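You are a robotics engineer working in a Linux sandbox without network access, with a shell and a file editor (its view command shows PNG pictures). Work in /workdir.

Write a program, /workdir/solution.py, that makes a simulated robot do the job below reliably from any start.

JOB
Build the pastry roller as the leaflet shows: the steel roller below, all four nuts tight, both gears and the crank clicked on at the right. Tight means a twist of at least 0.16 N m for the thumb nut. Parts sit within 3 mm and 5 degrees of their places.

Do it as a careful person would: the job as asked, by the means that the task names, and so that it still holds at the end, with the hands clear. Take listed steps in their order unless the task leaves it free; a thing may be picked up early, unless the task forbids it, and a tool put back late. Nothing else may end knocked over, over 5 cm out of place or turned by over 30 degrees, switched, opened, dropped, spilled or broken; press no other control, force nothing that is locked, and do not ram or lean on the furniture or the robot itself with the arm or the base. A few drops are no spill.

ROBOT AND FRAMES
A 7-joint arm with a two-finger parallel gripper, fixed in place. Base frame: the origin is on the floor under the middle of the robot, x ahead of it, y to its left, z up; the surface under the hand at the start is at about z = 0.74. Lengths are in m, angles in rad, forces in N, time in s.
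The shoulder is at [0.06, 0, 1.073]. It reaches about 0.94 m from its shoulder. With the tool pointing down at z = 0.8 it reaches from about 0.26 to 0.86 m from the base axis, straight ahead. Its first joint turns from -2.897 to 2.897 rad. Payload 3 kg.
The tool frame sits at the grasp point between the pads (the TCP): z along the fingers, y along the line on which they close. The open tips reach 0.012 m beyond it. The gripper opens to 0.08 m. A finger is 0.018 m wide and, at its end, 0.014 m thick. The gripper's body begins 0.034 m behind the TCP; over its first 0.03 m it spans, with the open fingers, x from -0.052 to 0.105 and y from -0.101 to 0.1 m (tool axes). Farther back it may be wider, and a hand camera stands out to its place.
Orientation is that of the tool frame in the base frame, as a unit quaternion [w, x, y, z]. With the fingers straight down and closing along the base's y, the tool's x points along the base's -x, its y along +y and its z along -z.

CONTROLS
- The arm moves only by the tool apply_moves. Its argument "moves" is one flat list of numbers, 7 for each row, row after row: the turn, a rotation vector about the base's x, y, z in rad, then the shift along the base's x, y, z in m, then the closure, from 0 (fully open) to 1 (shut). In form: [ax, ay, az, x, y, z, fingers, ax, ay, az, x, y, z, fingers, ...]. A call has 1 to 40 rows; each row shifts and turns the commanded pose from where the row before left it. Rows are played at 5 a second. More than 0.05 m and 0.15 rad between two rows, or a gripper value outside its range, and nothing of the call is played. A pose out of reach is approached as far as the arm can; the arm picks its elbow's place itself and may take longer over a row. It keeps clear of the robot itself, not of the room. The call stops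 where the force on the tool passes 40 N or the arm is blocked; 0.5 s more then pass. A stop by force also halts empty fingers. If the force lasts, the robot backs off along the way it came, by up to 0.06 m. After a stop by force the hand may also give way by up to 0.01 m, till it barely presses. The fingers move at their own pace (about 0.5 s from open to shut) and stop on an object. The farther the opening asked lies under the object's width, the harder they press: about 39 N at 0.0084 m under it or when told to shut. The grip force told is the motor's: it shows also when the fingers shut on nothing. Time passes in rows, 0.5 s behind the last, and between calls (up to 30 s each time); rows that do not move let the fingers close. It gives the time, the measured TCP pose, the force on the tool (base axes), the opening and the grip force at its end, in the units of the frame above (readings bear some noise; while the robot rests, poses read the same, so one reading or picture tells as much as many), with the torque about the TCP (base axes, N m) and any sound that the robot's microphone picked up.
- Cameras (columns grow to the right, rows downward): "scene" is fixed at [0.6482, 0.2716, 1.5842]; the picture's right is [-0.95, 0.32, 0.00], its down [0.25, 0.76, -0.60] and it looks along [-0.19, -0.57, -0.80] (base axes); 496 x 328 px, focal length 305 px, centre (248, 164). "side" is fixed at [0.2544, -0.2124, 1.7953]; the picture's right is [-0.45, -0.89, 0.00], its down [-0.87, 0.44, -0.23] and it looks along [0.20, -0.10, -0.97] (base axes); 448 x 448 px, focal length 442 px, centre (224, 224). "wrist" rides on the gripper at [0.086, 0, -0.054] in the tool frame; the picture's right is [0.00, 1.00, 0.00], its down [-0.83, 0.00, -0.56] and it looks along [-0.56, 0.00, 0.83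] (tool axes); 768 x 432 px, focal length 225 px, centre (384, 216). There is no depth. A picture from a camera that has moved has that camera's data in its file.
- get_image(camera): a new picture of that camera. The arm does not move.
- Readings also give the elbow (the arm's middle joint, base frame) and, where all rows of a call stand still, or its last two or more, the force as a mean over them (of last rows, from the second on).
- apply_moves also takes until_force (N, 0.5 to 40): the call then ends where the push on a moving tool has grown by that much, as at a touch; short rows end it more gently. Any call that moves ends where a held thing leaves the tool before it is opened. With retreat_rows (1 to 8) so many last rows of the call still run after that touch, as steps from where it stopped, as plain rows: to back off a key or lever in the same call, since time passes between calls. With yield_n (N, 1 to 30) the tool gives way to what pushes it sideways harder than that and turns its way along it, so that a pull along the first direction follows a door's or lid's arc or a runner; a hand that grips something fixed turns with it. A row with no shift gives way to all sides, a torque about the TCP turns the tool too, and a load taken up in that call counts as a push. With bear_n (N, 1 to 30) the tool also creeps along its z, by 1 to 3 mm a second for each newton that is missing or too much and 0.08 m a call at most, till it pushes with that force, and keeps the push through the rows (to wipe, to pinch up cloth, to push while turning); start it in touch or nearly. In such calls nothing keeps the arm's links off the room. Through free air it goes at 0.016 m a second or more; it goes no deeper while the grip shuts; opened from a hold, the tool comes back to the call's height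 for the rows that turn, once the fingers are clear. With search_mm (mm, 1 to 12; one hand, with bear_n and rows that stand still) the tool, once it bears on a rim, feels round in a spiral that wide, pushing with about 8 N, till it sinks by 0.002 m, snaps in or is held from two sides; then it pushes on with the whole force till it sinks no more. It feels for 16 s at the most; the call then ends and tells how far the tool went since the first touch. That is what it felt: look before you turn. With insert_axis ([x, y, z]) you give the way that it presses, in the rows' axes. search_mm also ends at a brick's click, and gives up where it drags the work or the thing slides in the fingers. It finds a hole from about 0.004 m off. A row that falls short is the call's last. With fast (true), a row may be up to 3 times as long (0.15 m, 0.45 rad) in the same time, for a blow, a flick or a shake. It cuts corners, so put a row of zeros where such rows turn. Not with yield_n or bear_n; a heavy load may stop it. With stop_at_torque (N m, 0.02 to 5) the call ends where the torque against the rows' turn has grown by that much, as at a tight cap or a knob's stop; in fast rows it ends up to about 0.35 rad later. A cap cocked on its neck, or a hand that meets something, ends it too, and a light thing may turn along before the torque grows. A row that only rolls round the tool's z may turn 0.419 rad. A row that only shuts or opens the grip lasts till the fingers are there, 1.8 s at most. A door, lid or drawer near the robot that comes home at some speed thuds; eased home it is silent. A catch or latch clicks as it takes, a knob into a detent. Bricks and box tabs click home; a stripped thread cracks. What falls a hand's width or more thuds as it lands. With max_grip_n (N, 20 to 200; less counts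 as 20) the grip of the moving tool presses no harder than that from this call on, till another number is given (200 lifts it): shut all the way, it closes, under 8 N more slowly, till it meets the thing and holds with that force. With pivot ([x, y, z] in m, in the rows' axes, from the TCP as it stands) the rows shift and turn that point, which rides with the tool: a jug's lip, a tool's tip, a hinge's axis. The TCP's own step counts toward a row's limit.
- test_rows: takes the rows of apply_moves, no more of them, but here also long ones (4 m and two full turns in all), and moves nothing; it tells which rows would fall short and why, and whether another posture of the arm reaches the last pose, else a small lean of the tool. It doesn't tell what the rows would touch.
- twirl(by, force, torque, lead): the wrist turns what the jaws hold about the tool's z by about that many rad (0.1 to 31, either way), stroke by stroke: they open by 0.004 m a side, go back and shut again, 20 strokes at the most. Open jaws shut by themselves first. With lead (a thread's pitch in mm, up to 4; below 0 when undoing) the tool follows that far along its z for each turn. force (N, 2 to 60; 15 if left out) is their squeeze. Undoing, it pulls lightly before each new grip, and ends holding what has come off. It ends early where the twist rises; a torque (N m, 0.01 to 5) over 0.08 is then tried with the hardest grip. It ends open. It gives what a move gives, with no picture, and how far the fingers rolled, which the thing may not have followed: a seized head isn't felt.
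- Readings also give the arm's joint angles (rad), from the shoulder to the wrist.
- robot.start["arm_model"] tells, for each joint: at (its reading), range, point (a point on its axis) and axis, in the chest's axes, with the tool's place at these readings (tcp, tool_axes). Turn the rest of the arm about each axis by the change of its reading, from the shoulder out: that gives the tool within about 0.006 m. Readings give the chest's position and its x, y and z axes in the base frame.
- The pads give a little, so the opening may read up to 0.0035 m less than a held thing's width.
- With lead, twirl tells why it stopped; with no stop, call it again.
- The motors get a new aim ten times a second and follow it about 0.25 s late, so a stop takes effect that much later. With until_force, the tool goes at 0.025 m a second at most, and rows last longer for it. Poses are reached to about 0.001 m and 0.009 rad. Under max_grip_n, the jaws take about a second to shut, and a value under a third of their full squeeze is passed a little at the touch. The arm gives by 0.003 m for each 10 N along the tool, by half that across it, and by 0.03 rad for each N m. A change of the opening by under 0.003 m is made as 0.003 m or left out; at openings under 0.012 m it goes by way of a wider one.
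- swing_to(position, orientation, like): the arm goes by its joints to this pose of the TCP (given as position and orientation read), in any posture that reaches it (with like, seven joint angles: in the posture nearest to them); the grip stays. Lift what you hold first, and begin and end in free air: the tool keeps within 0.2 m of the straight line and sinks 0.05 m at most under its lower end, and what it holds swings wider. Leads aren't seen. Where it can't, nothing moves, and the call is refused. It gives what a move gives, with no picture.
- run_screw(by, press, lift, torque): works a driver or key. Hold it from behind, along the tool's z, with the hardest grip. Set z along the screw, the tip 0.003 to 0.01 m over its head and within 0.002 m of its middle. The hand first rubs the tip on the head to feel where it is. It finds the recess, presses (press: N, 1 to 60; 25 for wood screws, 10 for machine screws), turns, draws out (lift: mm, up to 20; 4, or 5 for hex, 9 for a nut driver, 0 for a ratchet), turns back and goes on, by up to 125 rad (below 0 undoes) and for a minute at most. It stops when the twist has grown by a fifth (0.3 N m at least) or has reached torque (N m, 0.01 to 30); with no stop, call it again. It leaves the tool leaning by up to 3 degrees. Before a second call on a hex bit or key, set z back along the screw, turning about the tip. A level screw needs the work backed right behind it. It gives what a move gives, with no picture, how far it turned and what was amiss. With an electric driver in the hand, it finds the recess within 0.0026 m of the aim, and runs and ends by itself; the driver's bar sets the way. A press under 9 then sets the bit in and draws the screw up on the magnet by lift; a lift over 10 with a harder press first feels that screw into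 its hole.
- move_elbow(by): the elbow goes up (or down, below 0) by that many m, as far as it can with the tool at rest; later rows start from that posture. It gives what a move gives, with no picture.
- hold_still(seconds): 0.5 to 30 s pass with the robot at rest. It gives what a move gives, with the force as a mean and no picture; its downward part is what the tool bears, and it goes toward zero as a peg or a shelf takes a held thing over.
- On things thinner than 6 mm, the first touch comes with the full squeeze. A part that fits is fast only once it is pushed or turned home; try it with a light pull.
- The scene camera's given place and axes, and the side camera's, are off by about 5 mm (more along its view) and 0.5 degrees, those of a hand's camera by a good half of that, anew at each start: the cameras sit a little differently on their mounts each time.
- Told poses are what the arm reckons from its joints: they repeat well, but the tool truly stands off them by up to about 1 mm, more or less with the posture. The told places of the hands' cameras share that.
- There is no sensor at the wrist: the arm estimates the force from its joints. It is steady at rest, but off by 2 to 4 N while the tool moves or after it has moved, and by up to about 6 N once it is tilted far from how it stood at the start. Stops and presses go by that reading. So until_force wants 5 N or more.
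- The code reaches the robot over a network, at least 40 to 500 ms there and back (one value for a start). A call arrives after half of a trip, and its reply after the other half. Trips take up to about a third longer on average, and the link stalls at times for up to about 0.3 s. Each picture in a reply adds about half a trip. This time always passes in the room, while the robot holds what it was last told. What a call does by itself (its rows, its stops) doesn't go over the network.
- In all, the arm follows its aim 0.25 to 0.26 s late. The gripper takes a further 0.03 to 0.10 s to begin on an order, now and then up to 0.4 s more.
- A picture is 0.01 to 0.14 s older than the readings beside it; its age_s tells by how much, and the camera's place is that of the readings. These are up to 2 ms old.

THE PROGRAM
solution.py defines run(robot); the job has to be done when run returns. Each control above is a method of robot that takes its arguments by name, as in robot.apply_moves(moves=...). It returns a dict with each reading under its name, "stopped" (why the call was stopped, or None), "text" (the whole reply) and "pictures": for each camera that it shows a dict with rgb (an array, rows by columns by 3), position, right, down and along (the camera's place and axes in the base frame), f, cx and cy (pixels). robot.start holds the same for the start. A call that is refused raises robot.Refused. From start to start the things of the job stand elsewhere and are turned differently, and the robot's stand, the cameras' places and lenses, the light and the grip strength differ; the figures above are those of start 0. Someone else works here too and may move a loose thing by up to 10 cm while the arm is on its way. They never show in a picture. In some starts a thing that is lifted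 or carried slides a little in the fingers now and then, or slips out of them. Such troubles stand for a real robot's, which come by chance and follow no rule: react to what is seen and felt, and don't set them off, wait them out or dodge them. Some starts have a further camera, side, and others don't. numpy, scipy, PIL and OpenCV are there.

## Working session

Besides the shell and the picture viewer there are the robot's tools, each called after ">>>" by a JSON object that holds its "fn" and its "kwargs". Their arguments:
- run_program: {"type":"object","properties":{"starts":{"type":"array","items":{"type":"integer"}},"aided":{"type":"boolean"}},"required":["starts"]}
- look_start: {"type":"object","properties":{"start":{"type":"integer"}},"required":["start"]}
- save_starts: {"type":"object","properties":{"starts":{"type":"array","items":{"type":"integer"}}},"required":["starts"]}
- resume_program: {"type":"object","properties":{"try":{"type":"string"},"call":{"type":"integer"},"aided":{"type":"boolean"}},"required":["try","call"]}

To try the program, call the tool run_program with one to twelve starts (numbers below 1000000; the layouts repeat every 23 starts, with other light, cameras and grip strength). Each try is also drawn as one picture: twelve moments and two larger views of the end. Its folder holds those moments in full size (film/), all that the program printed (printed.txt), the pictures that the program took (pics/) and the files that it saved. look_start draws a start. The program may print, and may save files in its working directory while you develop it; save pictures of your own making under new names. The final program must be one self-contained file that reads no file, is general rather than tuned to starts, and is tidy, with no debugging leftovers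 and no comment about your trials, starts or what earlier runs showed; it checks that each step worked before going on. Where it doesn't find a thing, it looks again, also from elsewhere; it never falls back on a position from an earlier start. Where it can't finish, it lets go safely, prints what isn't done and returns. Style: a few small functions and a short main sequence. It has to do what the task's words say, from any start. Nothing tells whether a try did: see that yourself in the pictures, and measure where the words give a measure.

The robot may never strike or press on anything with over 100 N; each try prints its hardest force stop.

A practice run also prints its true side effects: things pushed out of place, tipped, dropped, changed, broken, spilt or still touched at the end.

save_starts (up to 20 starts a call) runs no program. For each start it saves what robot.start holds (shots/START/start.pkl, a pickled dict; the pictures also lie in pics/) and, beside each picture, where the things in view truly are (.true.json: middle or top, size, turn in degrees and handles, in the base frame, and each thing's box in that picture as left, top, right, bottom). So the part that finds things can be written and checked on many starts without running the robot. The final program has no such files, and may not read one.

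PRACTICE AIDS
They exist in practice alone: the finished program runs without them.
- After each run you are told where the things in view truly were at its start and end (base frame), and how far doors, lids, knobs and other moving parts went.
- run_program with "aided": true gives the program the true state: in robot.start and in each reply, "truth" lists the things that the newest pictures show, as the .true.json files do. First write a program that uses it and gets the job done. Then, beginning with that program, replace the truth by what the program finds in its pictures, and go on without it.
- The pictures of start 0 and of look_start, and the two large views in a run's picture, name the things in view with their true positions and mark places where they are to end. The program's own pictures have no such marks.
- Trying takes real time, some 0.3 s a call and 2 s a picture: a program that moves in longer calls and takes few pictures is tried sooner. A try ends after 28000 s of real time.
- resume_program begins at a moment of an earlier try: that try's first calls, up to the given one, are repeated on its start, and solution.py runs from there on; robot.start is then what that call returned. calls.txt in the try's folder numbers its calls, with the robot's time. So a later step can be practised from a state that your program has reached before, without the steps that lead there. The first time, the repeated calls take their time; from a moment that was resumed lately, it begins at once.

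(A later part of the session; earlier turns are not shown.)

View /workdir/tmp/a.png

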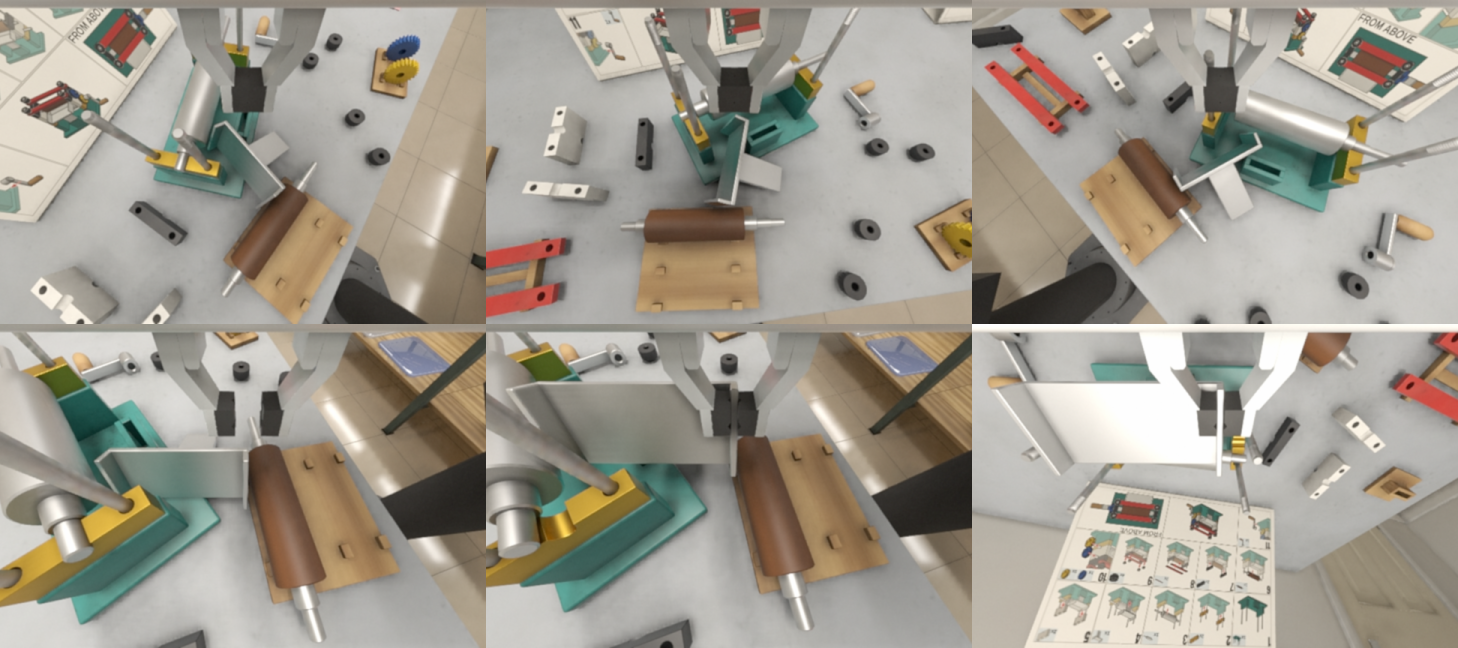

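```bash
cd /workdir; wc -l src/*.py; cat src/g_steps.py
```

```text
   190 src/a_geometry.py
   208 src/b_parts.py
   172 src/c_vision.py
   168 src/c_vision2.py
   146 src/d_arm.py
   159 src/e_room.py
   238 src/e_search.py
   279 src/f_plan.py
   386 src/g_steps.py
    26 src/h_main.py
  1972 total


# ---------------------------------------------------------------- taking and letting go

SHOVES = either_way((0, 0, 0, 9, 0, 0), (0, 0, 0, 0, 9, 0), (0, 0, 12, 0, 0, 0))
SLIDES = either_way((0, 9, 0, 0, 0, 0), (0, 0, 0, 7, 0, 0), (0, 0, 0, 0, 0, 5), (0, 20, 0, 0, 0, 0), (0, 0, 0, 15, 0, 0))


def relook(room, thing):
    """Measures a loose thing anew from the hand's present place; gives the pose change that this makes."""
    view, others, before = room.look(), room.others(thing), thing.frame
    merit = refit(thing, view, ON_TABLE, others, SHOVES) * np.clip(2 * paint_share(thing, [view], others), 0.6, 1)
    if merit > DOUBTFUL and turn_about(thing, [view], others):
        raise Trouble(f'the {thing.kind.name} lies the other way round')
    thing.frame = min(thing.frame @ thing.kind.twins, key=lambda frame: apart(before, frame)[1])
    note('relook', round(merit, 2), rel(before, thing.frame).round(1))
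    distance, angle = apart(before, thing.frame)
    moved = distance > 6 * MM or angle > 8
    if merit < (SURE if moved else DOUBTFUL):
        thing.frame = before
        if thing not in room.fresh:
            room.forget(thing)
            raise Trouble(f'the {thing.kind.name} is not as it was')
    elif moved:
        raise Trouble(f'the {thing.kind.name} has moved')
    return thing.frame @ inverse(before)


def withdraw(room, distance=0.05):
    """Takes the open hand out by the first straight way that is clear, or else by the roomiest."""
    arm, cloud = room.arm, room.cloud()

    def roominess(way):
        poses = [shift(step * way) @ arm.tool for step in np.linspace(6 * MM, distance, 7)]
        reached = arm.model.solve(poses[-1], arm.joints) is not None
        return min(MARGIN, *(room.clearance(tool, arm.opening, cloud) for tool in poses)) - MARGIN * (not reached)

    back, inward = -arm.tool[:3, 2], unit((arm.model.shoulder - arm.tool[:3, 3]) * (1, 1, 0))
    way = max([back, Z, unit(back + Z), unit(back * (1, 1, 0)), unit(Z + inward)], key=roominess)
    arm.move(shift(distance * way) @ arm.aim, pace=0.01, until_force=18)


def sight(room):
    """Measures how the held thing sits in the fingers, believing in a slide only on good grounds; gives the picture."""
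    view, thing = room.look(), room.held
    slid, others, axes = Thing(thing.kind, thing.frame), room.others(), view.tool[:3, :3]
    merit = fit(thing, [view], STEADY, others, (4, 3, 2, 1.5, 1.5), axes)
    other = refit(slid, view, IN_HAND, others, SLIDES, axes)
    shown, left = (len(view.outline(one, others)) for one in (thing, slid))
    plain = left >= 0.7 * shown and len(view.outline(thing)) + len(view.outline(slid)) == shown + left
    if other > max(merit + (0.06 if min(shown, left) >= 48 else 0.35 if plain else 1), DOUBTFUL):
        thing.frame = slid.frame
    _before = room.in_hand  # dev
    room.in_hand = inverse(view.tool) @ thing.frame
    note('sight', round(merit, 2), round(other, 2), rel(inverse(_before), inverse(room.in_hand)).round(1), view=view)
    return view


def pick(room, plan):
    """Takes a thing as planned and lifts it."""
    arm, thing, width = room.arm, plan.thing, plan.hold.width
    arm.opening = plan.pick.opening
    room.misses.append(plan.pick)
    room.travel(plan.pick.tool @ at(z=-50), plan.pick.tool)
    room.misses.pop()
    tool, room.fresh = relook(room, thing) @ plan.pick.tool, []
    stopped = arm.steer(tool, pace=0.01, until_force=12)
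    if not stopped or apart(tool, arm.tool)[0] < 3 * MM:
        arm.jaws(*np.arange(arm.opening - 3 * MM, width - 3 * MM, -3 * MM), 0, 0)
    note('grip', stopped, round((arm.width - width) / MM, 1))
    if not width - 4.5 * MM < arm.width < width + 2 * MM or arm.width < 1.5 * MM:
        room.misses.append(plan.pick)
        arm.jaws(plan.pick.opening)
        room.forget(thing)
        raise Trouble(f'the grip on the {thing.kind.name} failed')
    room.held, room.in_hand, room.grip, room.origin = thing, inverse(plan.hold.frame), width, (thing.frame, tool)
    room.misses = []
    if thing.kind is FEED:
        room.lost += [(kind, thing.heart) for kind in KIT if kind.holds and room.lacks(kind)]
    room.expect_free(arm.move(shift(0.045 * Z) @ arm.aim, pace=0.015))
    sight(room)


def let_go(room):
    room.held = None
    room.arm.jaws(room.grip + 2 * MM, room.grip + PLAY)
    withdraw(room)


def hover(room, goal):
    """Brings the held thing to where its way to the goal begins; gives the picture, its place and the stance."""
    hold = Hold(inverse(room.in_hand), room.grip, 0)
    stance = best_place(room, hold, goal._replace(margin=0.3 * MM), room.cloud())
    if stance.cost == np.inf:
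        raise Trouble(f'the {room.held.kind.name} does not sit well in the hand')
    target = stance.tool @ room.in_hand
    room.travel(*(shift(-back * goal.way) @ stance.tool for back in (goal.lead, stance.short)))
    return sight(room), target, stance.short


def put_down(room, goal):
    """Sets the held thing down at a resting place."""
    thing, (_, target, short) = room.held, hover(room, goal)
    room.arm.steer(shift((short or -2 * MM) * Z) @ target @ inverse(room.in_hand), pace=0.005, until_force=8)
    room.expect_held()
    thing.frame = target
    let_go(room)


def shove(room, plan):
    """Pushes a thing along with the shut fingers; it has to be looked for again after that."""
    arm, thing = room.arm, plan.thing
    arm.opening = 3 * MM
    room.travel(at(z=50) @ plan.pick.tool, plan.place.tool)
    if not arm.steer(plan.pick.tool, pace=0.005, until_force=8):
        arm.move(plan.place.tool, pace=0.005, until_force=15)
    note('shoved', (arm.tool - plan.place.tool)[:3, 3] / MM, arm.reply['force'], arm.reply['stopped'])
    thing.frame = shift((arm.tool - plan.pick.tool)[:3, 3] * (1, 1, 0)) @ thing.frame
    room.forget(thing)
    withdraw(room)


# ---------------------------------------------------------------- fitting

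HOME, TWIST = 1.9 * MM, 0.25
TWIRLING = holds((0, 0, 5.5), 28, Y, -Z, (0, 2, -2, 4, -4))
NUDGES = [touch._replace(width=-PLAY) for touch in pushes(3, range(10, 61, 5))]


def track_base(room, views):
    """Follows the base through small shifts; tells whether the pictures show it about where it was."""
    others = [thing for thing in room.things if thing is not room.base]
    steady, shifted = Thing(room.base.kind, room.base.frame), Thing(room.base.kind, room.base.frame)
    merit = fit(steady, views, (0.05, 0.05, 0.2, 1.5, 1.5, 0.5), others, (4, 3, 2, 1.5, 1.5))
    other = fit(shifted, views, (0.1, 0.1, 5, 5, 5, 0.5), others, (16, 12, 8, 6, 4, 3, 2, 1.5, 1.5))
    note('base', round(merit, 2), round(other, 2), rel(room.base.frame, steady.frame).round(1)[2:], rel(room.base.frame, shifted.frame).round(1)[2:])
    if max(merit, other) > DOUBTFUL:
        room.move_base(shifted.frame if other > merit + 0.05 else steady.frame)
    return max(merit, other) > DOUBTFUL


def view_base(room, point):
    """Pictures of a point of the base from three sides, which also settle where the base stands now."""
    views, kind = looks(room, point, ((-60, 55), (0, 50), (60, 55)), 0.2), room.base.kind
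    if not track_base(room, views):
        wide = looks(room, room.base.heart + 0.05 * Z, ((-50, 60), (0, 56), (50, 60)), 0.32)
        places = [(view, room.on_table(room.base.heart), 0.15) for view in wide]
        for merit, base in candidates(kind, kind.rests, places, wide, [])[:1]:
            note('base found', round(merit, 2), rel(room.base.frame, base.frame).round(1))
            room.move_base(base.frame if merit > DOUBTFUL else room.base.frame)
    return views


def lacking(room, thing, seat):
    """How far a thing stands before its seat, along the way in."""
    return (inverse(room.base.frame) @ thing.frame - seat.frame)[:3, 3] @ -seat.way


def insert(room, seat):
    """Lines the held part up with its guide by sight and pushes it along; tells whether it went."""
    arm, thing, goal, snaps = room.arm, room.held, goal_at(room, seat), room.arm.snaps
    view, target, short = hover(room, goal)
    target, must_click = inverse(room.base.frame) @ target, seat.kind in CLICKING and not short
    if not track_base(room, [view]):
        view_base(room, room.base.heart + 0.08 * Z)
        return False

    def tool_at(back):
        return room.base.frame @ shift(-back * seat.way) @ target @ inverse(room.in_hand)

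    for back in (14 * MM, 4 * MM):
        room.expect_free(arm.steer(tool_at(seat.entry + back), pace=0.01))
        sight(room)
    arm.steer(tool_at(short or -3 * MM), pace=0.005, until_force=seat.push)
    for attempt in range(4):
        room.expect_held()
        sight(room)
        note('went', round(lacking(room, thing, seat) / MM, 1), round(short / MM, 1), arm.reply['force'], arm.snaps)
        enough = seat.leeway + (max(short, seat.slide) if attempt else short)
        if arm.snaps > snaps if must_click else lacking(room, thing, seat) < enough:
            return True
        if attempt == 0 and lacking(room, thing, seat) > seat.entry - 6 * MM:
            arm.move(rest=3, bear_n=10, search_mm=4, insert_axis=goal.way.tolist())
            room.expect_held()
        if attempt < 3 and np.array(arm.reply['force']) @ -goal.way < 15:
            rest = lacking(room, Thing(thing.kind, arm.tool @ room.in_hand), seat) - (short or -3 * MM)
            arm.move(shift(rest * goal.way) @ arm.aim, pace=0.004, until_force=seat.push)
    arm.move(shift((lacking(room, thing, seat) - goal.lead) * goal.way) @ arm.aim, pace=0.01)
    room.expect_held()
    return False


def deliver(room, seat):
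    thing, snaps = room.held, room.arm.snaps
    if not any(insert(room, seat) for _ in range(3)):
        raise Trouble(f'the {thing.kind.name} does not go on')
    thing.seat, thing.fast = seat, room.arm.snaps > snaps
    let_go(room)


def match_on_guide(room, seat, views):
    """The part on the guide of a seat that best explains the pictures, as (merit, thing)."""
    others = [thing for thing in room.others() if thing.seat is not seat]
    backs = np.arange(0, seat.entry + 2 * MM, 3 * MM if len(seat.kind.fits) == 1 else 8 * MM)
    things = [Thing(seat.kind, room.base.frame @ shift(-back * seat.way) @ seat.frame @ spin)
              for back in backs for spin in seat.kind.fits]
    return max(((settle(thing, views, others, (2,) * 6) - 0.04 * (lacking(room, thing, seat) > HOME), thing)
                for thing in things), key=score)


def inspect(room, seat):
    """Finds how far the part on a seat's guide is from home, looking from more sides if it seems not to be."""
    views = [room.look()]
    merit, seen = match_on_guide(room, seat, views)
    note('inspect', round(merit, 2), rel(room.base.frame @ seat.frame, seen.frame).round(1), view=views[0], things=[seen])
    if merit < SURE or lacking(room, seen, seat) > HOME * (1 + (seat.kind in CLICKING)):
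        views = view_base(room, seen.heart)
        merit, seen = match_on_guide(room, seat, views)
        note('again', round(merit, 2), rel(room.base.frame @ seat.frame, seen.frame).round(1), view=views[-1], things=[seen])
    turn_about(seen, views, [thing for thing in room.others() if thing.seat is not seat])
    return seen if merit > FAIR else None


def prod(room, touches, goal, cloud, force):
    """Pushes with the fingertips along a goal's way, till they meet the force or are a little beyond the goal."""
    arm = room.arm
    stance = min((best_place(room, touch, goal, cloud) for touch in touches), key=score)
    if stance.cost < np.inf:
        arm.opening = stance.opening
        start, end = (shift(-back * goal.way) @ stance.tool for back in (goal.lead, stance.short or -4 * MM))
        room.travel(start, end)
        arm.move(end, pace=0.004, until_force=force)
        note('pressed', round(stance.cost, 1), bool(arm.reply['stopped']), arm.reply['force'], arm.snaps, view=True)
        arm.move(start, pace=0.01)


def centre_roller(room, seat):
    """Nudges the roller under a bearing inwards by the end of its shaft, to get its collar out of the way."""
    under = [built for built in room.built if built.kind in (STEEL, WOODEN)][-1]
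    outward = UPRIGHT if seat.frame[0, 3] > 0 else HALF_TURN
    end = room.base.frame @ under.frame @ outward @ shift(carry(outward, under.kind.shape.corners)[:, 0].max() * X)
    prod(room, NUDGES, Goal(end[None], -end[:3, 0], 12 * MM, 0), room.cloud(), 8)


def press_home(room, thing):
    """Pushes a part along its guide."""
    height, snaps = lacking(room, thing, thing.seat), room.arm.snaps
    if thing.kind in (DOUBLE, COVER) and height < 8 * MM:
        centre_roller(room, thing.seat)
    slide = 0 if thing.kind in CLICKING else max(height - 3 * MM, 0)
    goal = goal_at(room, thing.seat)._replace(lead=height + 15 * MM, slide=slide)
    prod(room, thing.kind.pushes, goal, room.cloud(thing), 16)
    thing.fast = thing.fast or room.arm.snaps > snaps


def tighten(room, nut):
    """Runs a nut down its post till the twist is reached."""
    arm, height = room.arm, lacking(room, nut, nut.seat)
    leaning = (best_place(room, hold, goal_at(room, nut.seat), room.cloud(nut)) for hold in TWIRLING)
    stance = next((stance for stance in leaning if stance.cost < np.inf), None)
    if not stance:
        raise Hopeless('the thumb nut is out of reach')
    arm.opening = stance.opening
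    room.travel(shift((height + 0.03) * Z) @ stance.tool, stance.tool)
    for _ in range(6):
        room.expect_free(arm.steer(shift(height * Z) @ stance.tool, pace=0.01))
        stopped = arm.act('twirl', by=15, lead=PITCH, torque=TWIST)
        height = max(height - arm.reply['fingers rolled'] / (2 * np.pi) * PITCH * MM, 0)
        note('twirl', stopped, arm.reply['fingers rolled'], round(height / MM, 1), round((arm.tool - stance.tool)[2, 3] / MM, 1))
        if stopped:
            nut.fast = 'torque asked for' in stopped
            break
    withdraw(room)


def secure(room, seat):
    """Checks the part on a seat; tells whether it is home and fast, and otherwise works on it."""
    thing, seen = room.seated(seat), inspect(room, seat)
    if not seen or lacking(room, seen, seat) > seat.entry - 3 * MM:
        room.forget(thing)
        raise Trouble(f'the {seat.kind.name} is not on its guide')
    thing.frame = seen.frame
    if min(apart(thing.frame, frame)[1] for frame in goal_at(room, seat).frames) > 90:
        thing.seat, room.fresh = None, [thing]
        raise Trouble(f'the {seat.kind.name} is the wrong way round')
    if seat.kind in CLICKING and thing.fast:
        return True
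    if lacking(room, thing, seat) < HOME and (thing.fast or seat.kind not in (NUT, *CLICKING)):
        return True
    if seat.kind is NUT:
        tighten(room, thing)
    elif seat.kind.pushes:
        press_home(room, thing)
    else:
        thing.seat, room.fresh = None, [thing]
    return False


def put_back(room):
    """Sets the held thing down where it came from, or else at a resting place, or else just as it was taken."""
    thing, hold, cloud = room.held, Hold(inverse(room.in_hand), room.grip, 0), room.cloud()
    for frame in [room.origin[0], *resting_places(room, thing)]:
        goal = Goal(frame @ thing.kind.twins)
        if best_place(room, hold, goal, cloud).cost < np.inf:
            return put_down(room, goal)
    room.travel(shift(0.06 * Z) @ room.origin[1], room.origin[1])
    room.arm.steer(room.origin[1], pace=0.005, until_force=8)
    room.forget(thing)
    let_go(room)


def check_roller(room, views):
    """Fits the roller that was built in last once more, if a knock has thrown it out of its grooves."""
    built, seat = room.built, room.built[-1]
    home = room.base.frame @ seat.frame
    room.count_built(built[:-1])
    seen = recognise(room, seat.kind, [(view, home[:3, 3] - 0.02 * Z, 0.03) for view in views], views)
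    if seen and np.abs(carry(inverse(home) @ seen.frame, np.outer((-0.085, 0.085), X))[:, 1:]).max() > 5 * MM:
        print(f'{seat.kind.name}: it was knocked out of its grooves')
        room.admit(seen)
        fill(room, seat)
    else:
        room.count_built(built)


def recover(room, seat):
    """After a trouble: measures the base anew, frees the hand, and sees what a falling part has done."""
    if not room.held and room.clearance(room.arm.tool, room.arm.opening, room.cloud()) < 20 * MM:
        withdraw(room)
    views = view_base(room, carry(room.base.frame, seat.frame[:3, 3]))
    if room.held:
        put_back(room)
    elif room.lacks(seat.kind) and not room.seated(seat):
        merit, seen = match_on_guide(room, seat, views)
        if merit > FAIR and lacking(room, seen, seat) < seat.entry - 3 * MM:
            seen.seat = seat
            room.things.append(seen)
        elif room.built and room.built[-1].kind in (STEEL, WOODEN):
            check_roller(room, views)


def fetch(room, seat):
    """Moves one part: to the seat if that can be, else so as to prepare that."""
    lost, room.lost = room.lost, []
    for kind, point in lost:
        if room.lacks(kind):
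            find_near(room, kind, point)
    if not room.loose(seat.kind):
        find(room, seat.kind)
    plan = plan_step(room, seat)
    if not plan:
        for thing in room.loose(seat.kind):
            room.spurned.append(thing.heart)
            room.forget(thing)
        room.misses = []
        raise Trouble(f'the {seat.kind.name} cannot be gripped')
    if not plan.hold:
        return shove(room, plan) if plan.thing in room.fresh else room.forget(plan.thing)
    note('plan', plan.thing.kind.name, bool(plan.goal.seat), round(plan.cost, 1), rel(np.eye(4), plan.hold.frame).round(0))
    pick(room, plan)
    if plan.goal.seat:
        deliver(room, seat)
    else:
        put_down(room, plan.goal)


def fill(room, seat):
    """Gets a part into a seat, starting over from what can be seen whenever a step goes wrong."""
    troubles, troubled = collections.Counter(), False
    for _ in range(40):
        try:
            if troubled:
                recover(room, seat)
                troubled = False
            elif not room.seated(seat):
                fetch(room, seat)
            elif secure(room, seat):
                return room.merge(room.seated(seat))
        except Trouble as trouble:
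            print(f'{seat.kind.name}: {trouble}')
            note('TROUBLE', str(trouble), view=True)
            troubles[str(trouble)] += 1
            if troubles[str(trouble)] > 5 or isinstance(trouble, Hopeless):
                raise
            troubled = True
    raise Trouble(f'the {seat.kind.name} is not fitted')
```

```bash
cd /workdir; cat src/e_room.py; diff src/e_room.py tmp/src_ctx11/e_room.py
```

```text
# ---------------------------------------------------------------- moving about the room

@functools.lru_cache
def hand(width_mm):
    return Shape([box(38, 204, (-82, -34.5)), box(64, 204, (-105, -82)), box((-52.5, -19), 31, (-82, -45)),
                  box((76, 107.5), 30, (-82, -48)), box((19, 78), 14, (-96, -70)), rod(2, (-280, -105), 104),
                  box(60, 180, (-160, -105)), *fingers(width_mm * MM)])


FOREARM = Shape([rod(1, (-56, 130), 104), box(84, (15, 128), (-200, 0)), rod(2, (-400, -160), 120)])
SLANTS = [Z] + [Z + slant * turn(Z, heading)[:3, 0] for slant in (0.3, 0.9) for heading in range(0, 360, 45)]


class Room:
    """The arm among the things that are known, and the thing that it holds."""

    def __init__(self, robot):
        self.robot, self.arm = robot, Arm(robot)
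        self.things, self.base, self.table, self.lens = [], None, 0.74, np.eye(4)
        self.held, self.in_hand, self.grip, self.origin = None, np.eye(4), 0.0, None
        self.built, self.ground = [], None
        self.lost, self.fresh, self.spurned, self.misses = [], [], [], []

    def look(self):
        view = View(self.robot.get_image(camera='wrist')['pictures']['wrist'], self.arm.width, self.lens)
        self.arm.tool = view.tool
        if self.held:
            self.held.frame = view.tool @ self.in_hand
        return view

    def others(self, *spared):
        return [thing for thing in self.things if thing not in spared and thing is not self.held]

    def loose(self, *kinds):
        return [thing for thing in self.others() if thing.kind in (kinds or KIT) and not thing.seat]

    def seated(self, seat):
        return next((thing for thing in self.things if thing.seat is seat), None)

    def lacks(self, kind):
        return sum(entry.kind is kind for entry in self.things + self.built) < KIT[kind]

    def admit(self, thing):
        """Takes note of a thing that has just been found."""
        self.things.append(thing)
        self.fresh.append(thing)

    def forget(self, thing):
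        """Gives up the belief in a thing's place, and notes where to look for it first."""
        self.things.remove(thing)
        self.lost.append((thing.kind, thing.heart))

    def merge(self, thing):
        """Counts a part that is home as a piece of the base from now on."""
        self.things.remove(thing)
        self.count_built(self.built + [thing.seat])

    def count_built(self, seats):
        self.built, self.base.kind = seats, functools.reduce(with_part, seats, BASE)

    def move_base(self, frame):
        change = frame @ np.linalg.inv(self.base.frame)
        for thing in self.things:
            if thing.seat or thing is self.base:
                thing.frame = change @ thing.frame

    def on_table(self, point):
        return np.r_[point[:2], self.table]

    def cloud(self, *spared):
        return np.asfortranarray(np.vstack([np.zeros((1, 3))] + [thing.skin for thing in self.others(*spared)]))

    def clearance(self, tool, width, cloud, reach=0.03):
        """How far the hand stays from the points and from the table."""
        shape = hand(round(width / MM))
        return min(shape.gap(cloud, tool, reach), (shape.edges[:, :3] @ tool[2, :3]).min() + tool[2, 3] - self.table + MM)

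    def link_clearance(self, joints, cloud):
        """How far the forearm stays from the points and from the table."""
        _, points, axes = self.arm.model.forward(joints)
        frame = pose(np.array([np.cross(axes[5], axes[4]), axes[5], axes[4]]).T, points[5])
        return min(FOREARM.gap(cloud, frame), carry(frame, FOREARM.edges[:, :3])[:, 2].min() - self.table)

    def posture(self, first, last, cloud):
        """Joint angles for one pose from which the arm gets on to another with its forearm clear, or None."""
        for elbow in (0, 0.5, -0.5):
            joints = self.arm.model.posture(first, elbow)
            onward = None if joints is None else self.arm.model.solve(last, joints)
            if onward is None:
                return None
            if min(self.link_clearance(joints, cloud), self.link_clearance(onward, cloud)) > 8 * MM:
                return joints
        return None

    def path_clearance(self, joints, cloud):
        """How far the hand, the links and the held thing stay from everything."""
        tool = self.arm.model.forward(joints)[0]
        gaps = [self.clearance(tool, max(self.arm.width, self.arm.opening), cloud), self.link_clearance(joints, cloud)]
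        if self.held:
            load = Thing(self.held.kind, tool @ self.in_hand)
            return np.array(gaps + [min(load.gap(cloud), load.skin[:, 2].min() - self.table)])
        return np.array(gaps)

    def climb(self, joints, height, cloud):
        """The joint angles at the top of a clear way up to a height, straight or else by the shoulder, or None."""
        tool, least = self.arm.model.forward(joints)[0], np.minimum(self.path_clearance(joints, cloud) - MM, 2 * MM)
        for slant in [*SLANTS, None]:
            top = joints
            for rise in np.arange(0, height - tool[2, 3], 0.012) + 0.012:
                top = top - 0.02 * np.eye(7)[1] if slant is None else self.arm.model.solve(shift(rise * slant) @ tool, top)
                if top is None or (self.path_clearance(top, cloud) < least).any():
                    break
            else:
                return top
        return None

    def route(self, end, lowest, cloud):
        """The lowest way to a posture that keeps clear: the joint angles at both ends of its level part."""
        for spare in (20 * MM, 8 * MM):
            for height in self.table + np.arange(lowest, 0.47, 0.036):
                tops = [self.climb(joints, height, cloud) for joints in (self.arm.joints, end)]
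                if any(top is None for top in tops):
                    break
                path = np.linspace(*tops, int(np.abs(tops[1] - tops[0]).max() / 0.03) + 2)
                if all(self.path_clearance(joints, cloud).min() > spare for joints in path):
                    return tops
        raise Blocked('there is no free way')

    def slide(self, start, end, goal, cloud):
        """Goes straight to a pose, feeling its way where the room between the two postures is narrow."""
        narrow = min(self.path_clearance(joints, cloud).min() for joints in np.linspace(start, end, 9)) < 7 * MM
        self.expect_free(self.arm.move(goal, pace=0.01, until_force=18) if narrow else self.arm.move(goal))

    def travel(self, goal, onward=None, lowest=0.1):
        """Goes to a pose through free air, in a posture that suits the pose that comes after it."""
        arm, cloud = self.arm, self.cloud()
        end = self.posture(goal, goal if onward is None else onward, cloud)
        if end is None:
            raise Blocked('a pose is out of reach')
        up, over = self.route(end, lowest, cloud)
        self.slide(arm.joints, up, arm.model.forward(up)[0], cloud)
        self.expect_free(arm.swing(over))
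        self.slide(over, end, goal, cloud)

    def expect_held(self):
        """Notices when the held thing has left the fingers."""
        if self.held and (self.arm.width < 0.5 * self.grip or 'left the tool' in str(self.arm.reply['stopped'])):
            thing, self.held = self.held, None
            thing.frame = self.arm.tool @ self.in_hand
            self.forget(thing)
            raise Trouble(f'the {thing.kind.name} slipped out')

    def expect_free(self, stopped):
        self.expect_held()
        if stopped:
            untouched = "robot's body" in stopped or stopped == 'fell short'
            raise (Blocked if untouched else Trouble)(f'the arm was stopped: {stopped}')
58,61c58,59
<         self.count_built(self.built + [thing.seat])
< 
<     def count_built(self, seats):
<         self.built, self.base.kind = seats, functools.reduce(with_part, seats, BASE)
---
>         self.built.append(thing.seat)
>         self.base.kind = with_part(self.base.kind, thing.seat)
```

```bash
cd /workdir; cat dev/ed.py; cat tmp/t130.py; cat src/f_plan.py; cat src/d_arm.py
```

```text
def sub(fn,a,b,cnt=1):
    fn='/workdir/'+fn; s=open(fn).read(); assert a in s,(fn,a); open(fn,'w').write(s.replace(a,b) if cnt==0 else s.replace(a,b,cnt))
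def between(fn,a,b,new):
    fn='/workdir/'+fn; s=open(fn).read(); i=s.index(a); j=s.index(b,i) if b else len(s); open(fn,'w').write(s[:i]+new+s[j:])
def rep(f,a,b):
    p='/workdir/src/'+f; s=open(p).read(); assert s.count(a)==1,(f,a,s.count(a)); open(p,'w').write(s.replace(a,b))
exec(open('/workdir/dev/kit.py').read())
room,v,ex=load_v('/workdir/runs/047_start191',30); fix(room); th=room.loose(FEED)[0] if room.loose(FEED) else ex[0]
print(rel(room.base.frame,th.frame).round(0))
rest=room.cloud(th)
for up in range(0,100,6):
    g=Thing(FEED,at(z=up)@th.frame); print(up,round(g.gap(rest)/MM,1),round(Thing(STEEL,room.base.frame@SEATS[2].frame).gap(g.skin)/MM,1),end=' | ')


# ---------------------------------------------------------------- choosing a hold

PLAY, MARGIN, ROOMY, HOVER = 10 * MM, 2 * MM, 8 * MM, 28 * MM
TIPS = Shape(fingers(0)[::3]).corners
Goal = collections.namedtuple('Goal', 'frames way lead slide margin seat', defaults=(-Z, 40 * MM, 9.1 * MM, MARGIN, None))
Stance = collections.namedtuple('Stance', 'cost tool opening short', defaults=(None, None, 0))
Plan = collections.namedtuple('Plan', 'cost thing goal hold pick place', defaults=(None,) * 5)

# Ways to meet a light part askew, which the pads square up as they shut: turn, cost, wider opening.
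SQUARE = [(np.eye(4), 0, 0)]
SKEWS = SQUARE + [(at(z=-0.3 * abs(bank)) @ turn(X, bank) @ turn(Z, yaw), 1 + (abs(bank) + abs(yaw)) / 20,
                   (0.1 * abs(bank) + 0.4 * abs(yaw)) * MM)
                  for bank in (0, -10, 10, -18, 18) for yaw in (0, -20, 20, -35, 35) if bank or yaw]


def goal_at(room, seat):
    frames = room.base.frame @ seat.frame @ max(seat.kind.twins, seat.kind.fits, key=len)
    return Goal(frames, room.base.frame[:3, :3] @ seat.way, seat.entry + HOVER, seat.slide, seat=seat)


def possible(room, tools):
    """Which tool poses come from above, stay over the table and lie within reach."""
    lowest = (tools[..., 2, :3] @ hand(26).corners.T).min(-1) + tools[..., 2, 3]
    return (tools[..., 2, 2] < -0.24) & (lowest > room.table - ROOMY) & room.arm.model.within_reach(tools)


def stances(room, frames, hold, skews=SQUARE):
    """The ways to put the hand on a part in any of some poses, the most upright first."""
    turns, costs, wider = (np.array(column) for column in zip(*skews))
    tools = (frames @ hold.frame)[:, None] @ turns
    lean, bank = np.degrees(np.arccos(np.clip(-tools[..., 2, 2], -1, 1))), np.degrees(np.abs(tools[..., 2, 1]))
    costs = costs + lean / 45 + bank / 15
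    found = [Stance(costs[i, j], tools[i, j], min(hold.width + PLAY + wider[j], OPEN))
             for i, j in np.argwhere(possible(room, tools))]
    return sorted(found, key=score)


def repetition(stance, miss):
    """How much a stance repeats one that failed, as a whole and in where the fingertips go."""
    tips = [carry(one.tool, np.outer((1, -1), Y) * (one.opening / 2 + 7 * MM)) for one in (stance, miss)]
    return 2 * (np.abs(stance.tool - miss.tool).max() < 0.02) + 4 * np.exp(-cdist(*tips).min() / 0.02)


def pick_stances(room, thing, hold):
    found = stances(room, thing.frame @ thing.kind.twins, hold, SKEWS if hold.cost >= thing.kind.askew else SQUARE)
    return sorted([stance._replace(cost=stance.cost + sum(repetition(stance, miss) for miss in room.misses))
                   for stance in found], key=score)


def strain(room, poses, opening, cloud, margin=MARGIN):
    """How hard it is to take the open hand through the poses, or infinity."""
    gap = 1.0
    for tool in poses:
        gap = min(gap, room.clearance(tool, opening, cloud, ROOMY))
        if gap < margin:
            return np.inf
    model, joints = room.arm.model, room.posture(poses[-1], poses[0], cloud)
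    if joints is None:
        return np.inf
    spare = np.minimum(joints - model.limits[:, 0], model.limits[:, 1] - joints)
    cramp = np.maximum(np.array([0.3, 0.3, 0.3, 0.9, 0.3, 0.3, 0.6]) - spare, 0).sum()
    return 0.5 * max(0, 1 - gap / ROOMY) + 2 * cramp + 0.03 * abs(joints[6] - model.limits[6].mean())


def judge_pick(room, stance, everything, rest):
    """Adds the cost of going in and lifting; each failed try asks for more room from the other things."""
    poses, lifts = [stance.tool @ at(z=-back) for back in (0, 15, 30, 50)], [at(z=up) @ stance.tool for up in (20, 45)]
    cost = strain(room, poses, stance.opening, everything)
    if cost < np.inf:
        gap = min(hand(round(stance.opening / MM)).gap(rest, tool, ROOMY) for tool in poses + lifts)
        cost += np.inf if gap < MARGIN * min(1 + len(room.misses), 3) else 1 - gap / ROOMY
    return stance._replace(cost=stance.cost + cost)


def judge_place(room, stance, goal, rest):
    """Finds how far along the way in the hand can bring the part."""
    for short in np.linspace(0, goal.slide, int(goal.slide / (3 * MM)) + 1):
        if room.clearance(shift(-short * goal.way) @ stance.tool, stance.opening, rest, ROOMY) >= goal.margin:
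            poses = [shift(-back * goal.way) @ stance.tool for back in np.linspace(short, goal.lead, 8)]
            loss = short / 0.06 + 2.5 * (short > 0 and goal.seat.kind in CLICKING) if goal.seat else short / 0.003
            cost = strain(room, poses, stance.opening, rest, goal.margin) + loss
            return stance._replace(cost=stance.cost + cost, short=short)
    return Stance(np.inf)


def best_stance(options, judge, limit=np.inf):
    best = Stance(np.inf)
    for stance in options:
        if stance.cost < min(best.cost, limit):
            best = min(best, judge(stance), key=score)
    return best


def best_pick(room, thing, hold, everything, rest, limit=np.inf):
    return best_stance(pick_stances(room, thing, hold), lambda stance: judge_pick(room, stance, everything, rest), limit)


def best_place(room, hold, goal, rest):
    return best_stance(stances(room, goal.frames, hold), lambda stance: judge_place(room, stance, goal, rest))


def plan_hold(room, thing, goal, holds=None):
    """The best hold that serves both where the thing lies and at the goal, or None."""
    kind, everything, rest = thing.kind, room.cloud(), room.cloud(thing)
    options = []
    for hold in holds or kind.holds:
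        places = stances(room, goal.frames, hold)
        picks = places and pick_stances(room, thing, hold)
        if picks:
            options.append((hold.cost + picks[0].cost + places[0].cost, hold))
    best = Plan(np.inf)
    for bound, hold in sorted(options, key=score):
        if bound < best.cost - 0.3:
            place = best_place(room, hold, goal, rest)
            cost = hold.cost + place.cost
            if cost < best.cost:
                pick = best_pick(room, thing, hold, everything, rest, best.cost - cost)
                best = min(best, Plan(cost + pick.cost, thing, goal, hold, pick, place), key=score)
    return best if best.hold else None


def graspable(room, thing, *ignored, holds=None):
    """Whether the hand can take one of the holds on a thing where it lies."""
    rest = room.cloud(thing, *ignored)
    everything = np.asfortranarray(np.vstack([rest, thing.skin]))
    return any(judge_pick(room, stance, everything, rest).cost < np.inf
               for hold in holds or thing.kind.holds for stance in pick_stances(room, thing, hold))


def inside(room, point):
    """How far a point lies within the outline of the kit as it came, so surely on the table."""
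    return cv2.pointPolygonTest(room.ground, tuple(point[:2]), True)


def free_spots(room, thing):
    """Bare places among the parts of the kit, the roomiest and handiest first."""
    spots = np.array([spot for spot in room.on_table(room.base.heart) + disc(0.55, 0.03) if inside(room, spot) > 0.04])
    roomy = np.minimum(cdist(spots[:, :2], room.cloud(thing)[::2, :2]).min(1), 0.14)
    merit = roomy - 0.3 * np.maximum(np.abs(np.linalg.norm(spots[:, :2], axis=1) - 0.58) - 0.08, 0)
    return spread(spots[np.argsort(-merit)], 0.07)


def resting_places(room, thing, lies=None):
    """Poses in which a thing can be put down for the time being: a free stand first, then the bare table."""
    kind, rest = thing.kind, room.cloud(thing)
    stands = [stand.frame @ kind.rests[0] for stand in room.things if stand.kind is STANDS.get(kind) is RACK]
    bare = [shift(spot) @ turn(Z, heading) @ lie
            for spot in free_spots(room, thing) for lie in lies or kind.lies for heading in range(0, 360, 30)]
    return ([frame for frame in stands if Thing(kind, frame).gap(rest) > MM and apart(frame, thing.frame)[0] > 0.03]
            + [frame for frame in bare if Thing(kind, frame).gap(rest) > 10 * MM])


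def plan_detour(room, thing, goal):
    """The first move of the shortest way to the goal over resting places, or None."""
    kind, rest = thing.kind, room.cloud(thing)
    stops = [Thing(kind, frame) for frame in resting_places(room, thing)]
    for _ in range(4 * graspable(room, thing, holds=kind.holds + kind.spares)):
        wanted = [hold for hold in kind.holds
                  if any(judge_place(room, stance, goal, rest).cost < np.inf for stance in stances(room, goal.frames, hold))]
        onward = [stop for stop in stops if wanted and graspable(room, stop, thing, holds=wanted)]
        if not onward:
            return None
        goal, stops = Goal(np.vstack([stop.frame @ kind.twins for stop in onward])), [s for s in stops if s not in onward]
        plan = plan_hold(room, thing, goal) or plan_hold(room, thing, goal, kind.spares)
        if plan:
            return plan
    return None


def plan_toppling(room, thing):
    """A move that takes a leaning thing to the bare table, tilted further if that can be, to tip over there, or None."""
    kind, up = thing.kind, thing.frame[2, :3]
    wanted = max(np.vstack([(lie @ kind.twins)[:, 2, :3] for lie in kind.lies]), key=up.dot)
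    angle = np.degrees(np.arccos(min(up @ wanted, 1)))
    for tilt in (min(angle, 30), 0) if angle > 8 else ():
        lean = kind.shape.lying(pose(thing.frame[:3, :3]) @ turn(unit(np.cross(wanted, up)), tilt))
        frames = [frame @ kind.twins for frame in resting_places(room, thing, [lean])]
        plan = frames and plan_hold(room, thing, Goal(np.vstack(frames)), kind.holds + kind.spares)
        if plan:
            return plan
    return None


def plan_aside(room, thing, holds=None):
    """A move that takes a thing out of the way, lying as it does if that can be, or None."""
    frames = sorted(resting_places(room, thing), key=lambda frame: round(abs(frame[2, 3] - thing.frame[2, 3]), 2))
    goals = [Goal(frame @ thing.kind.twins) for frame in frames[:24]]
    return next(filter(None, (plan_hold(room, thing, goal, holds) for goal in goals)), None)


@functools.cache
def tip_poses():
    """Assorted poses of the shut hand with its tips a little behind and above the origin, the plainest first."""
    poses = []
    for heading, side, lean, aside, up, behind in np.random.default_rng(0).random((12000, 6)):
        tool = turn(Z, 360 * side) @ turn(Y, 45 * lean) @ turn(Z, 360 * heading) @ UPSIDE_DOWN
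        tips = carry(tool, TIPS) / MM
        place = at(-tips[:, 0].max() - 4 - 10 * behind, 36 * aside - 18, 3 + 10 * up - tips[:, 2].min())
        poses.append((lean + 3 * abs(aside - 0.5) + up, place @ tool))
    return np.array([tool for _, tool in sorted(poses, key=score)])


def crowding(thing, cloud):
    """How much the points, the high ones most, hem a thing in."""
    offsets = cloud - thing.heart
    return np.exp(-np.linalg.norm(offsets[:, :2], axis=1) / 0.04) @ np.clip(offsets[:, 2], 0, 0.1)


def shoves(room, thing, heading, everything, rest):
    """Ever longer pushes towards a heading that give a thing more room, as (cost, thing as it would lie, plan)."""
    aim = shift(np.r_[thing.skin.mean(0)[:2], thing.skin[:, 2].min()]) @ turn(Z, heading)
    skin, least, crowds = carry(inverse(aim), thing.skin), min(thing.gap(rest), 0) - 3 * MM, [crowding(thing, rest)]
    tools = aim @ shift(skin[np.abs(skin[:, 1]) < 14 * MM, 0].min(initial=0) * X) @ tip_poses()
    low = (tools[:, 2, :3] @ TIPS.T).min(1) + tools[:, 2, 3] < thing.skin[:, 2].max() - 3 * MM
    tools, steps = list(tools[possible(room, tools) & low][::-1]), [np.eye(4)]

    def serves(tool):
        return (room.clearance(tool, 0, everything, ROOMY) > MARGIN
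                and strain(room, [step @ tool for step in steps], 0, rest) < np.inf
                and strain(room, [tool, at(z=25) @ tool, at(z=50) @ tool], 0, everything) < np.inf)

    for length in np.arange(1, 23) * 0.012:
        steps.insert(0, shift(length * aim[:3, 0]))
        ghost = Thing(thing.kind, steps[0] @ thing.frame)
        if ghost.gap(rest) < least:
            return
        if inside(room, ghost.heart) > -0.02 and crowding(ghost, rest) < 0.8 * crowds[-1]:
            while tools and not serves(tools[-1]):
                tools.pop()
            crowds.append(crowding(ghost, rest))
            for tool in tools[-1:]:
                plan = Plan(0, thing, pick=Stance(0, tool), place=Stance(0, steps[0] @ tool))
                yield crowds[-1] / crowds[0] + 3 * length, ghost, plan


def plan_shove(room, thing):
    """A push that slides a thing to a place where it can be gripped, or else to a roomier one, or None."""
    everything, rest = room.cloud(), room.cloud(thing)
    headings = [bearing(one.frame[:3, 0]) + angle for one, step in ((room.base, 15), (thing, 90)) for angle in range(0, 360, step)]
    options = sorted((entry for heading in headings for entry in shoves(room, thing, heading, everything, rest)), key=score)
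    useful = (plan for holds in (thing.kind.holds, thing.kind.spares) for _, ghost, plan in options[:40]
              if graspable(room, ghost, thing, holds=holds))
    roomiest = (plan for _, _, plan in sorted(options, key=lambda option: crowding(option[1], rest)))
    return next(itertools.chain(useful, roomiest), None)


def plan_foresight(room, seat):
    """A move for a loose part that could no longer be gripped once the seat is filled, or None."""
    ghost = Thing(seat.kind, room.base.frame @ seat.frame)
    near = [thing for thing in room.loose() if thing.kind not in (seat.kind, HOLDER)
            and cdist(thing.skin[::3], ghost.skin[::3]).min() < 0.13]
    room.things.append(ghost)
    doomed = [(thing, holds) for thing in near if not graspable(room, thing) for holds in (thing.kind.holds, thing.kind.spares)
              if graspable(room, thing, ghost, holds=holds) and not graspable(room, thing, holds=holds)]
    room.things.remove(ghost)
    return next(filter(None, (plan_aside(room, thing, holds) for thing, holds in doomed)), None)


def plan_clearing(room, thing):
    """A move for the nearest loose part that keeps the hand from a thing, or None."""
    near = sorted([(cdist(other.skin[::3], thing.skin[::3]).min(), other) for other in room.loose()
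                   if other is not thing and other.kind.holds], key=score)
    near = [other for distance, other in near if distance < 0.12]
    for holds in (thing.kind.holds, thing.kind.spares):
        if not graspable(room, thing, holds=holds) and graspable(room, thing, *near, holds=holds):
            culprits = [other for other in near if graspable(room, thing, other, holds=holds)] or near
            return next(filter(None, (plan_aside(room, other) for other in culprits)), None)
    return None


def plan_step(room, seat):
    """The next move towards filling a seat: the part to its place if that can be, else a preparation."""
    goal, things = goal_at(room, seat), room.loose(seat.kind)
    plan = plan_foresight(room, seat) or min(filter(None, (plan_hold(room, thing, goal) for thing in things)),
                                             key=score, default=None)
    fallbacks = (functools.partial(plan_detour, goal=goal), plan_toppling, plan_clearing, plan_shove)
    return plan or next(filter(None, (way(room, thing) for way in fallbacks for thing in things)), None)


# ---------------------------------------------------------------- the arm

OPEN = 0.08
STRIDES = (0.9, 0.9, 0.9, 0.9, 0.5, 0.6, 1.4)


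class Trouble(Exception):
    """A step did not go as planned."""


class Hopeless(Trouble):
    """A step cannot be done by trying it again."""


class Blocked(Trouble):
    """The arm cannot make a move, though nothing is in its way."""


class Kinematics:
    """Where the joints put the tool and the links, and which joint angles reach a pose."""

    def __init__(self, start):
        model = start['arm_model']
        chest = pose(np.array(start['chest axes']).T, start['chest position'])
        self.zero, self.limits = np.array(model['at']), np.array(model['range'])
        self.points = carry(chest, np.array(model['point']))
        self.axes = unit(np.array(model['axis']) @ chest[:3, :3].T)
        self.tool = chest @ pose(Rotation.from_matrix(np.array(model['tool_axes']).T).as_matrix(), model['tcp'])
        self.shoulder = self.points[1]

    def forward(self, joints):
        """The tool's pose, and a point on each joint's axis with the axis."""
        spins = Rotation.from_rotvec(self.axes * (joints - self.zero)[:, None]).as_matrix()
        moved, points, axes = np.eye(4), [], []
        for spin, point, axis in zip(spins, self.points, self.axes):
            points.append(carry(moved, point))
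            axes.append(moved[:3, :3] @ axis)
            moved = moved @ pose(spin, point - spin @ point)
        return moved @ self.tool, np.array(points), np.array(axes)

    def solve(self, goal, joints, elbow=None):
        """Joint angles near the given ones that reach the goal clear of their limits, or None."""
        low, high = self.limits[:, 0] + 0.12, self.limits[:, 1] - 0.12
        low[3] = 0.62
        for count in range(40):
            tool, points, axes = self.forward(joints)
            error = twist(tool, goal)
            if (count > 2 or elbow is None) and np.abs(error).max() < 5e-4:
                return joints
            jacobian = np.c_[axes, np.cross(axes, tool[:3, 3] - points)].T
            solver = jacobian.T @ np.linalg.inv(jacobian @ jacobian.T + 1e-4 * np.eye(6))
            ease = (0.5 * (elbow - joints[2]) if count < 8 and elbow is not None else 0) * np.eye(7)[2]
            step = solver @ (error - jacobian @ ease) + ease
            joints = np.clip(joints + step * min(1, 0.6 / np.abs(step).max()), low, high)
        return None

    def within_reach(self, goals):
        """A quick test of poses by the distance of the wrist from the shoulder."""
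        offset = goals[..., :3, 3] - 0.207 * goals[..., :3, 2] - self.shoulder
        along = (offset * goals[..., :3, 2]).sum(-1)
        return np.hypot(np.sqrt(np.abs((offset ** 2).sum(-1) - along ** 2)) - 0.088, along) < 0.717

    def posture(self, goal, elbow=0):
        """The joint angles for a pose with the elbow up, and swung aside by an angle, or None."""
        offset = goal[:3, 3] - 0.2 * goal[:3, 2] - self.shoulder
        if not self.within_reach(goal):
            return None
        middle = self.limits[6].mean()
        seed = np.array([np.arctan2(offset[1], offset[0]) - 0.8 * elbow, 0.4, elbow, 1.8, 0, 1.0, middle])
        roll = min(np.outer(np.linspace(-2.2, 2.2, 7), np.eye(7)[6]), key=lambda step: apart(self.forward(seed + step)[0], goal)[1])
        found = (self.solve(goal, seed + way * roll, elbow) for way in (1, -1)[:1 + int(abs(roll[6]) > 1)])
        return next((joints for joints in found if joints is not None and abs(joints[2] - elbow) < 0.7), None)


class Arm:
    """Moves the tool through poses, and keeps the newest readings."""

    def __init__(self, robot):
        self.robot, self.model, self.opening, self.snaps = robot, Kinematics(robot.start), OPEN, 0
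        self.read(robot.start)
        self.aim = self.tool

    def read(self, reply):
        self.reply, self.width = reply, reply['width']
        self.tool = pose(Rotation.from_quat(np.roll(reply['orientation'], -1)).as_matrix(), reply['position'])
        self.joints = np.array(reply['joint angles'])
        self.snaps += any(word in str(reply.get('heard')) for word in ('snap', 'click'))
        return reply['stopped'] or ('the arm touched something' if 'leant on' in reply['text'] else None)

    def call(self, control, **arguments):
        try:
            return self.read(getattr(self.robot, control)(**arguments))
        except self.robot.Refused as refusal:
            raise Blocked(f'{control} was refused: {refusal}') from refusal

    def act(self, control, **arguments):
        """Runs a control after which the commanded pose is the one reached; tells why it stopped, or None."""
        stopped = self.call(control, **arguments)
        self.aim = self.tool
        return stopped

    def move(self, *goals, pace=0.04, rest=0, **options):
        """Goes straight from goal to goal; tells why it was stopped, or None."""
        rows, closure = [], 1 - self.opening / OPEN
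        for goal in goals:
            step = twist(self.aim, goal)
            count = int(max(np.linalg.norm(step[:3]) / 0.14, np.linalg.norm(step[3:]) / pace)) + 1
            rows += [[*(step / count), closure]] * count
            self.aim = goal
        rows += [[0] * 6 + [closure]] * rest
        for first in range(0, len(rows), 40):
            stopped = self.call('apply_moves', moves=np.ravel(rows[first:first + 40]).tolist(), **options)
            if stopped or 'bear_n' in options:
                self.aim = self.tool
                return stopped
        if apart(self.aim, self.tool)[0] > 12 * MM:
            self.aim = self.tool
            return 'fell short'
        return None

    def swing(self, end):
        """Goes to other joint angles in strides short enough to keep the way straight; tells why it was stopped."""
        for joints in np.linspace(self.joints, end, int(np.abs((end - self.joints) / STRIDES).max()) + 2)[1:]:
            goal = self.model.forward(joints)[0]
            try:
                stopped = self.act('swing_to', position=goal[:3, 3].tolist(), like=joints.tolist(),
                                   orientation=np.roll(Rotation.from_matrix(goal[:3, :3]).as_quat(), 1).tolist())
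            except Blocked:
                stopped = self.move(*(self.model.forward(step)[0] for step in np.linspace(self.joints, joints, 12)[1:]))
            if stopped:
                return stopped
        return None

    def steer(self, goal, **options):
        """Goes to a pose near by, allowing for how far the tool stood off its aim."""
        lag = self.aim[:3, 3] - self.tool[:3, 3]
        return self.move(shift(lag * (np.linalg.norm(lag) < 3.5 * MM)) @ goal, **options)

    def jaws(self, *openings):
        """Takes the fingers through the openings, one to a row."""
        openings = np.clip([*openings, openings[-1]], 0, OPEN)
        self.opening = openings[-1]
        if self.call('apply_moves', moves=np.c_[np.zeros((len(openings), 6)), 1 - openings / OPEN].ravel().tolist()):
            self.aim = self.tool
```

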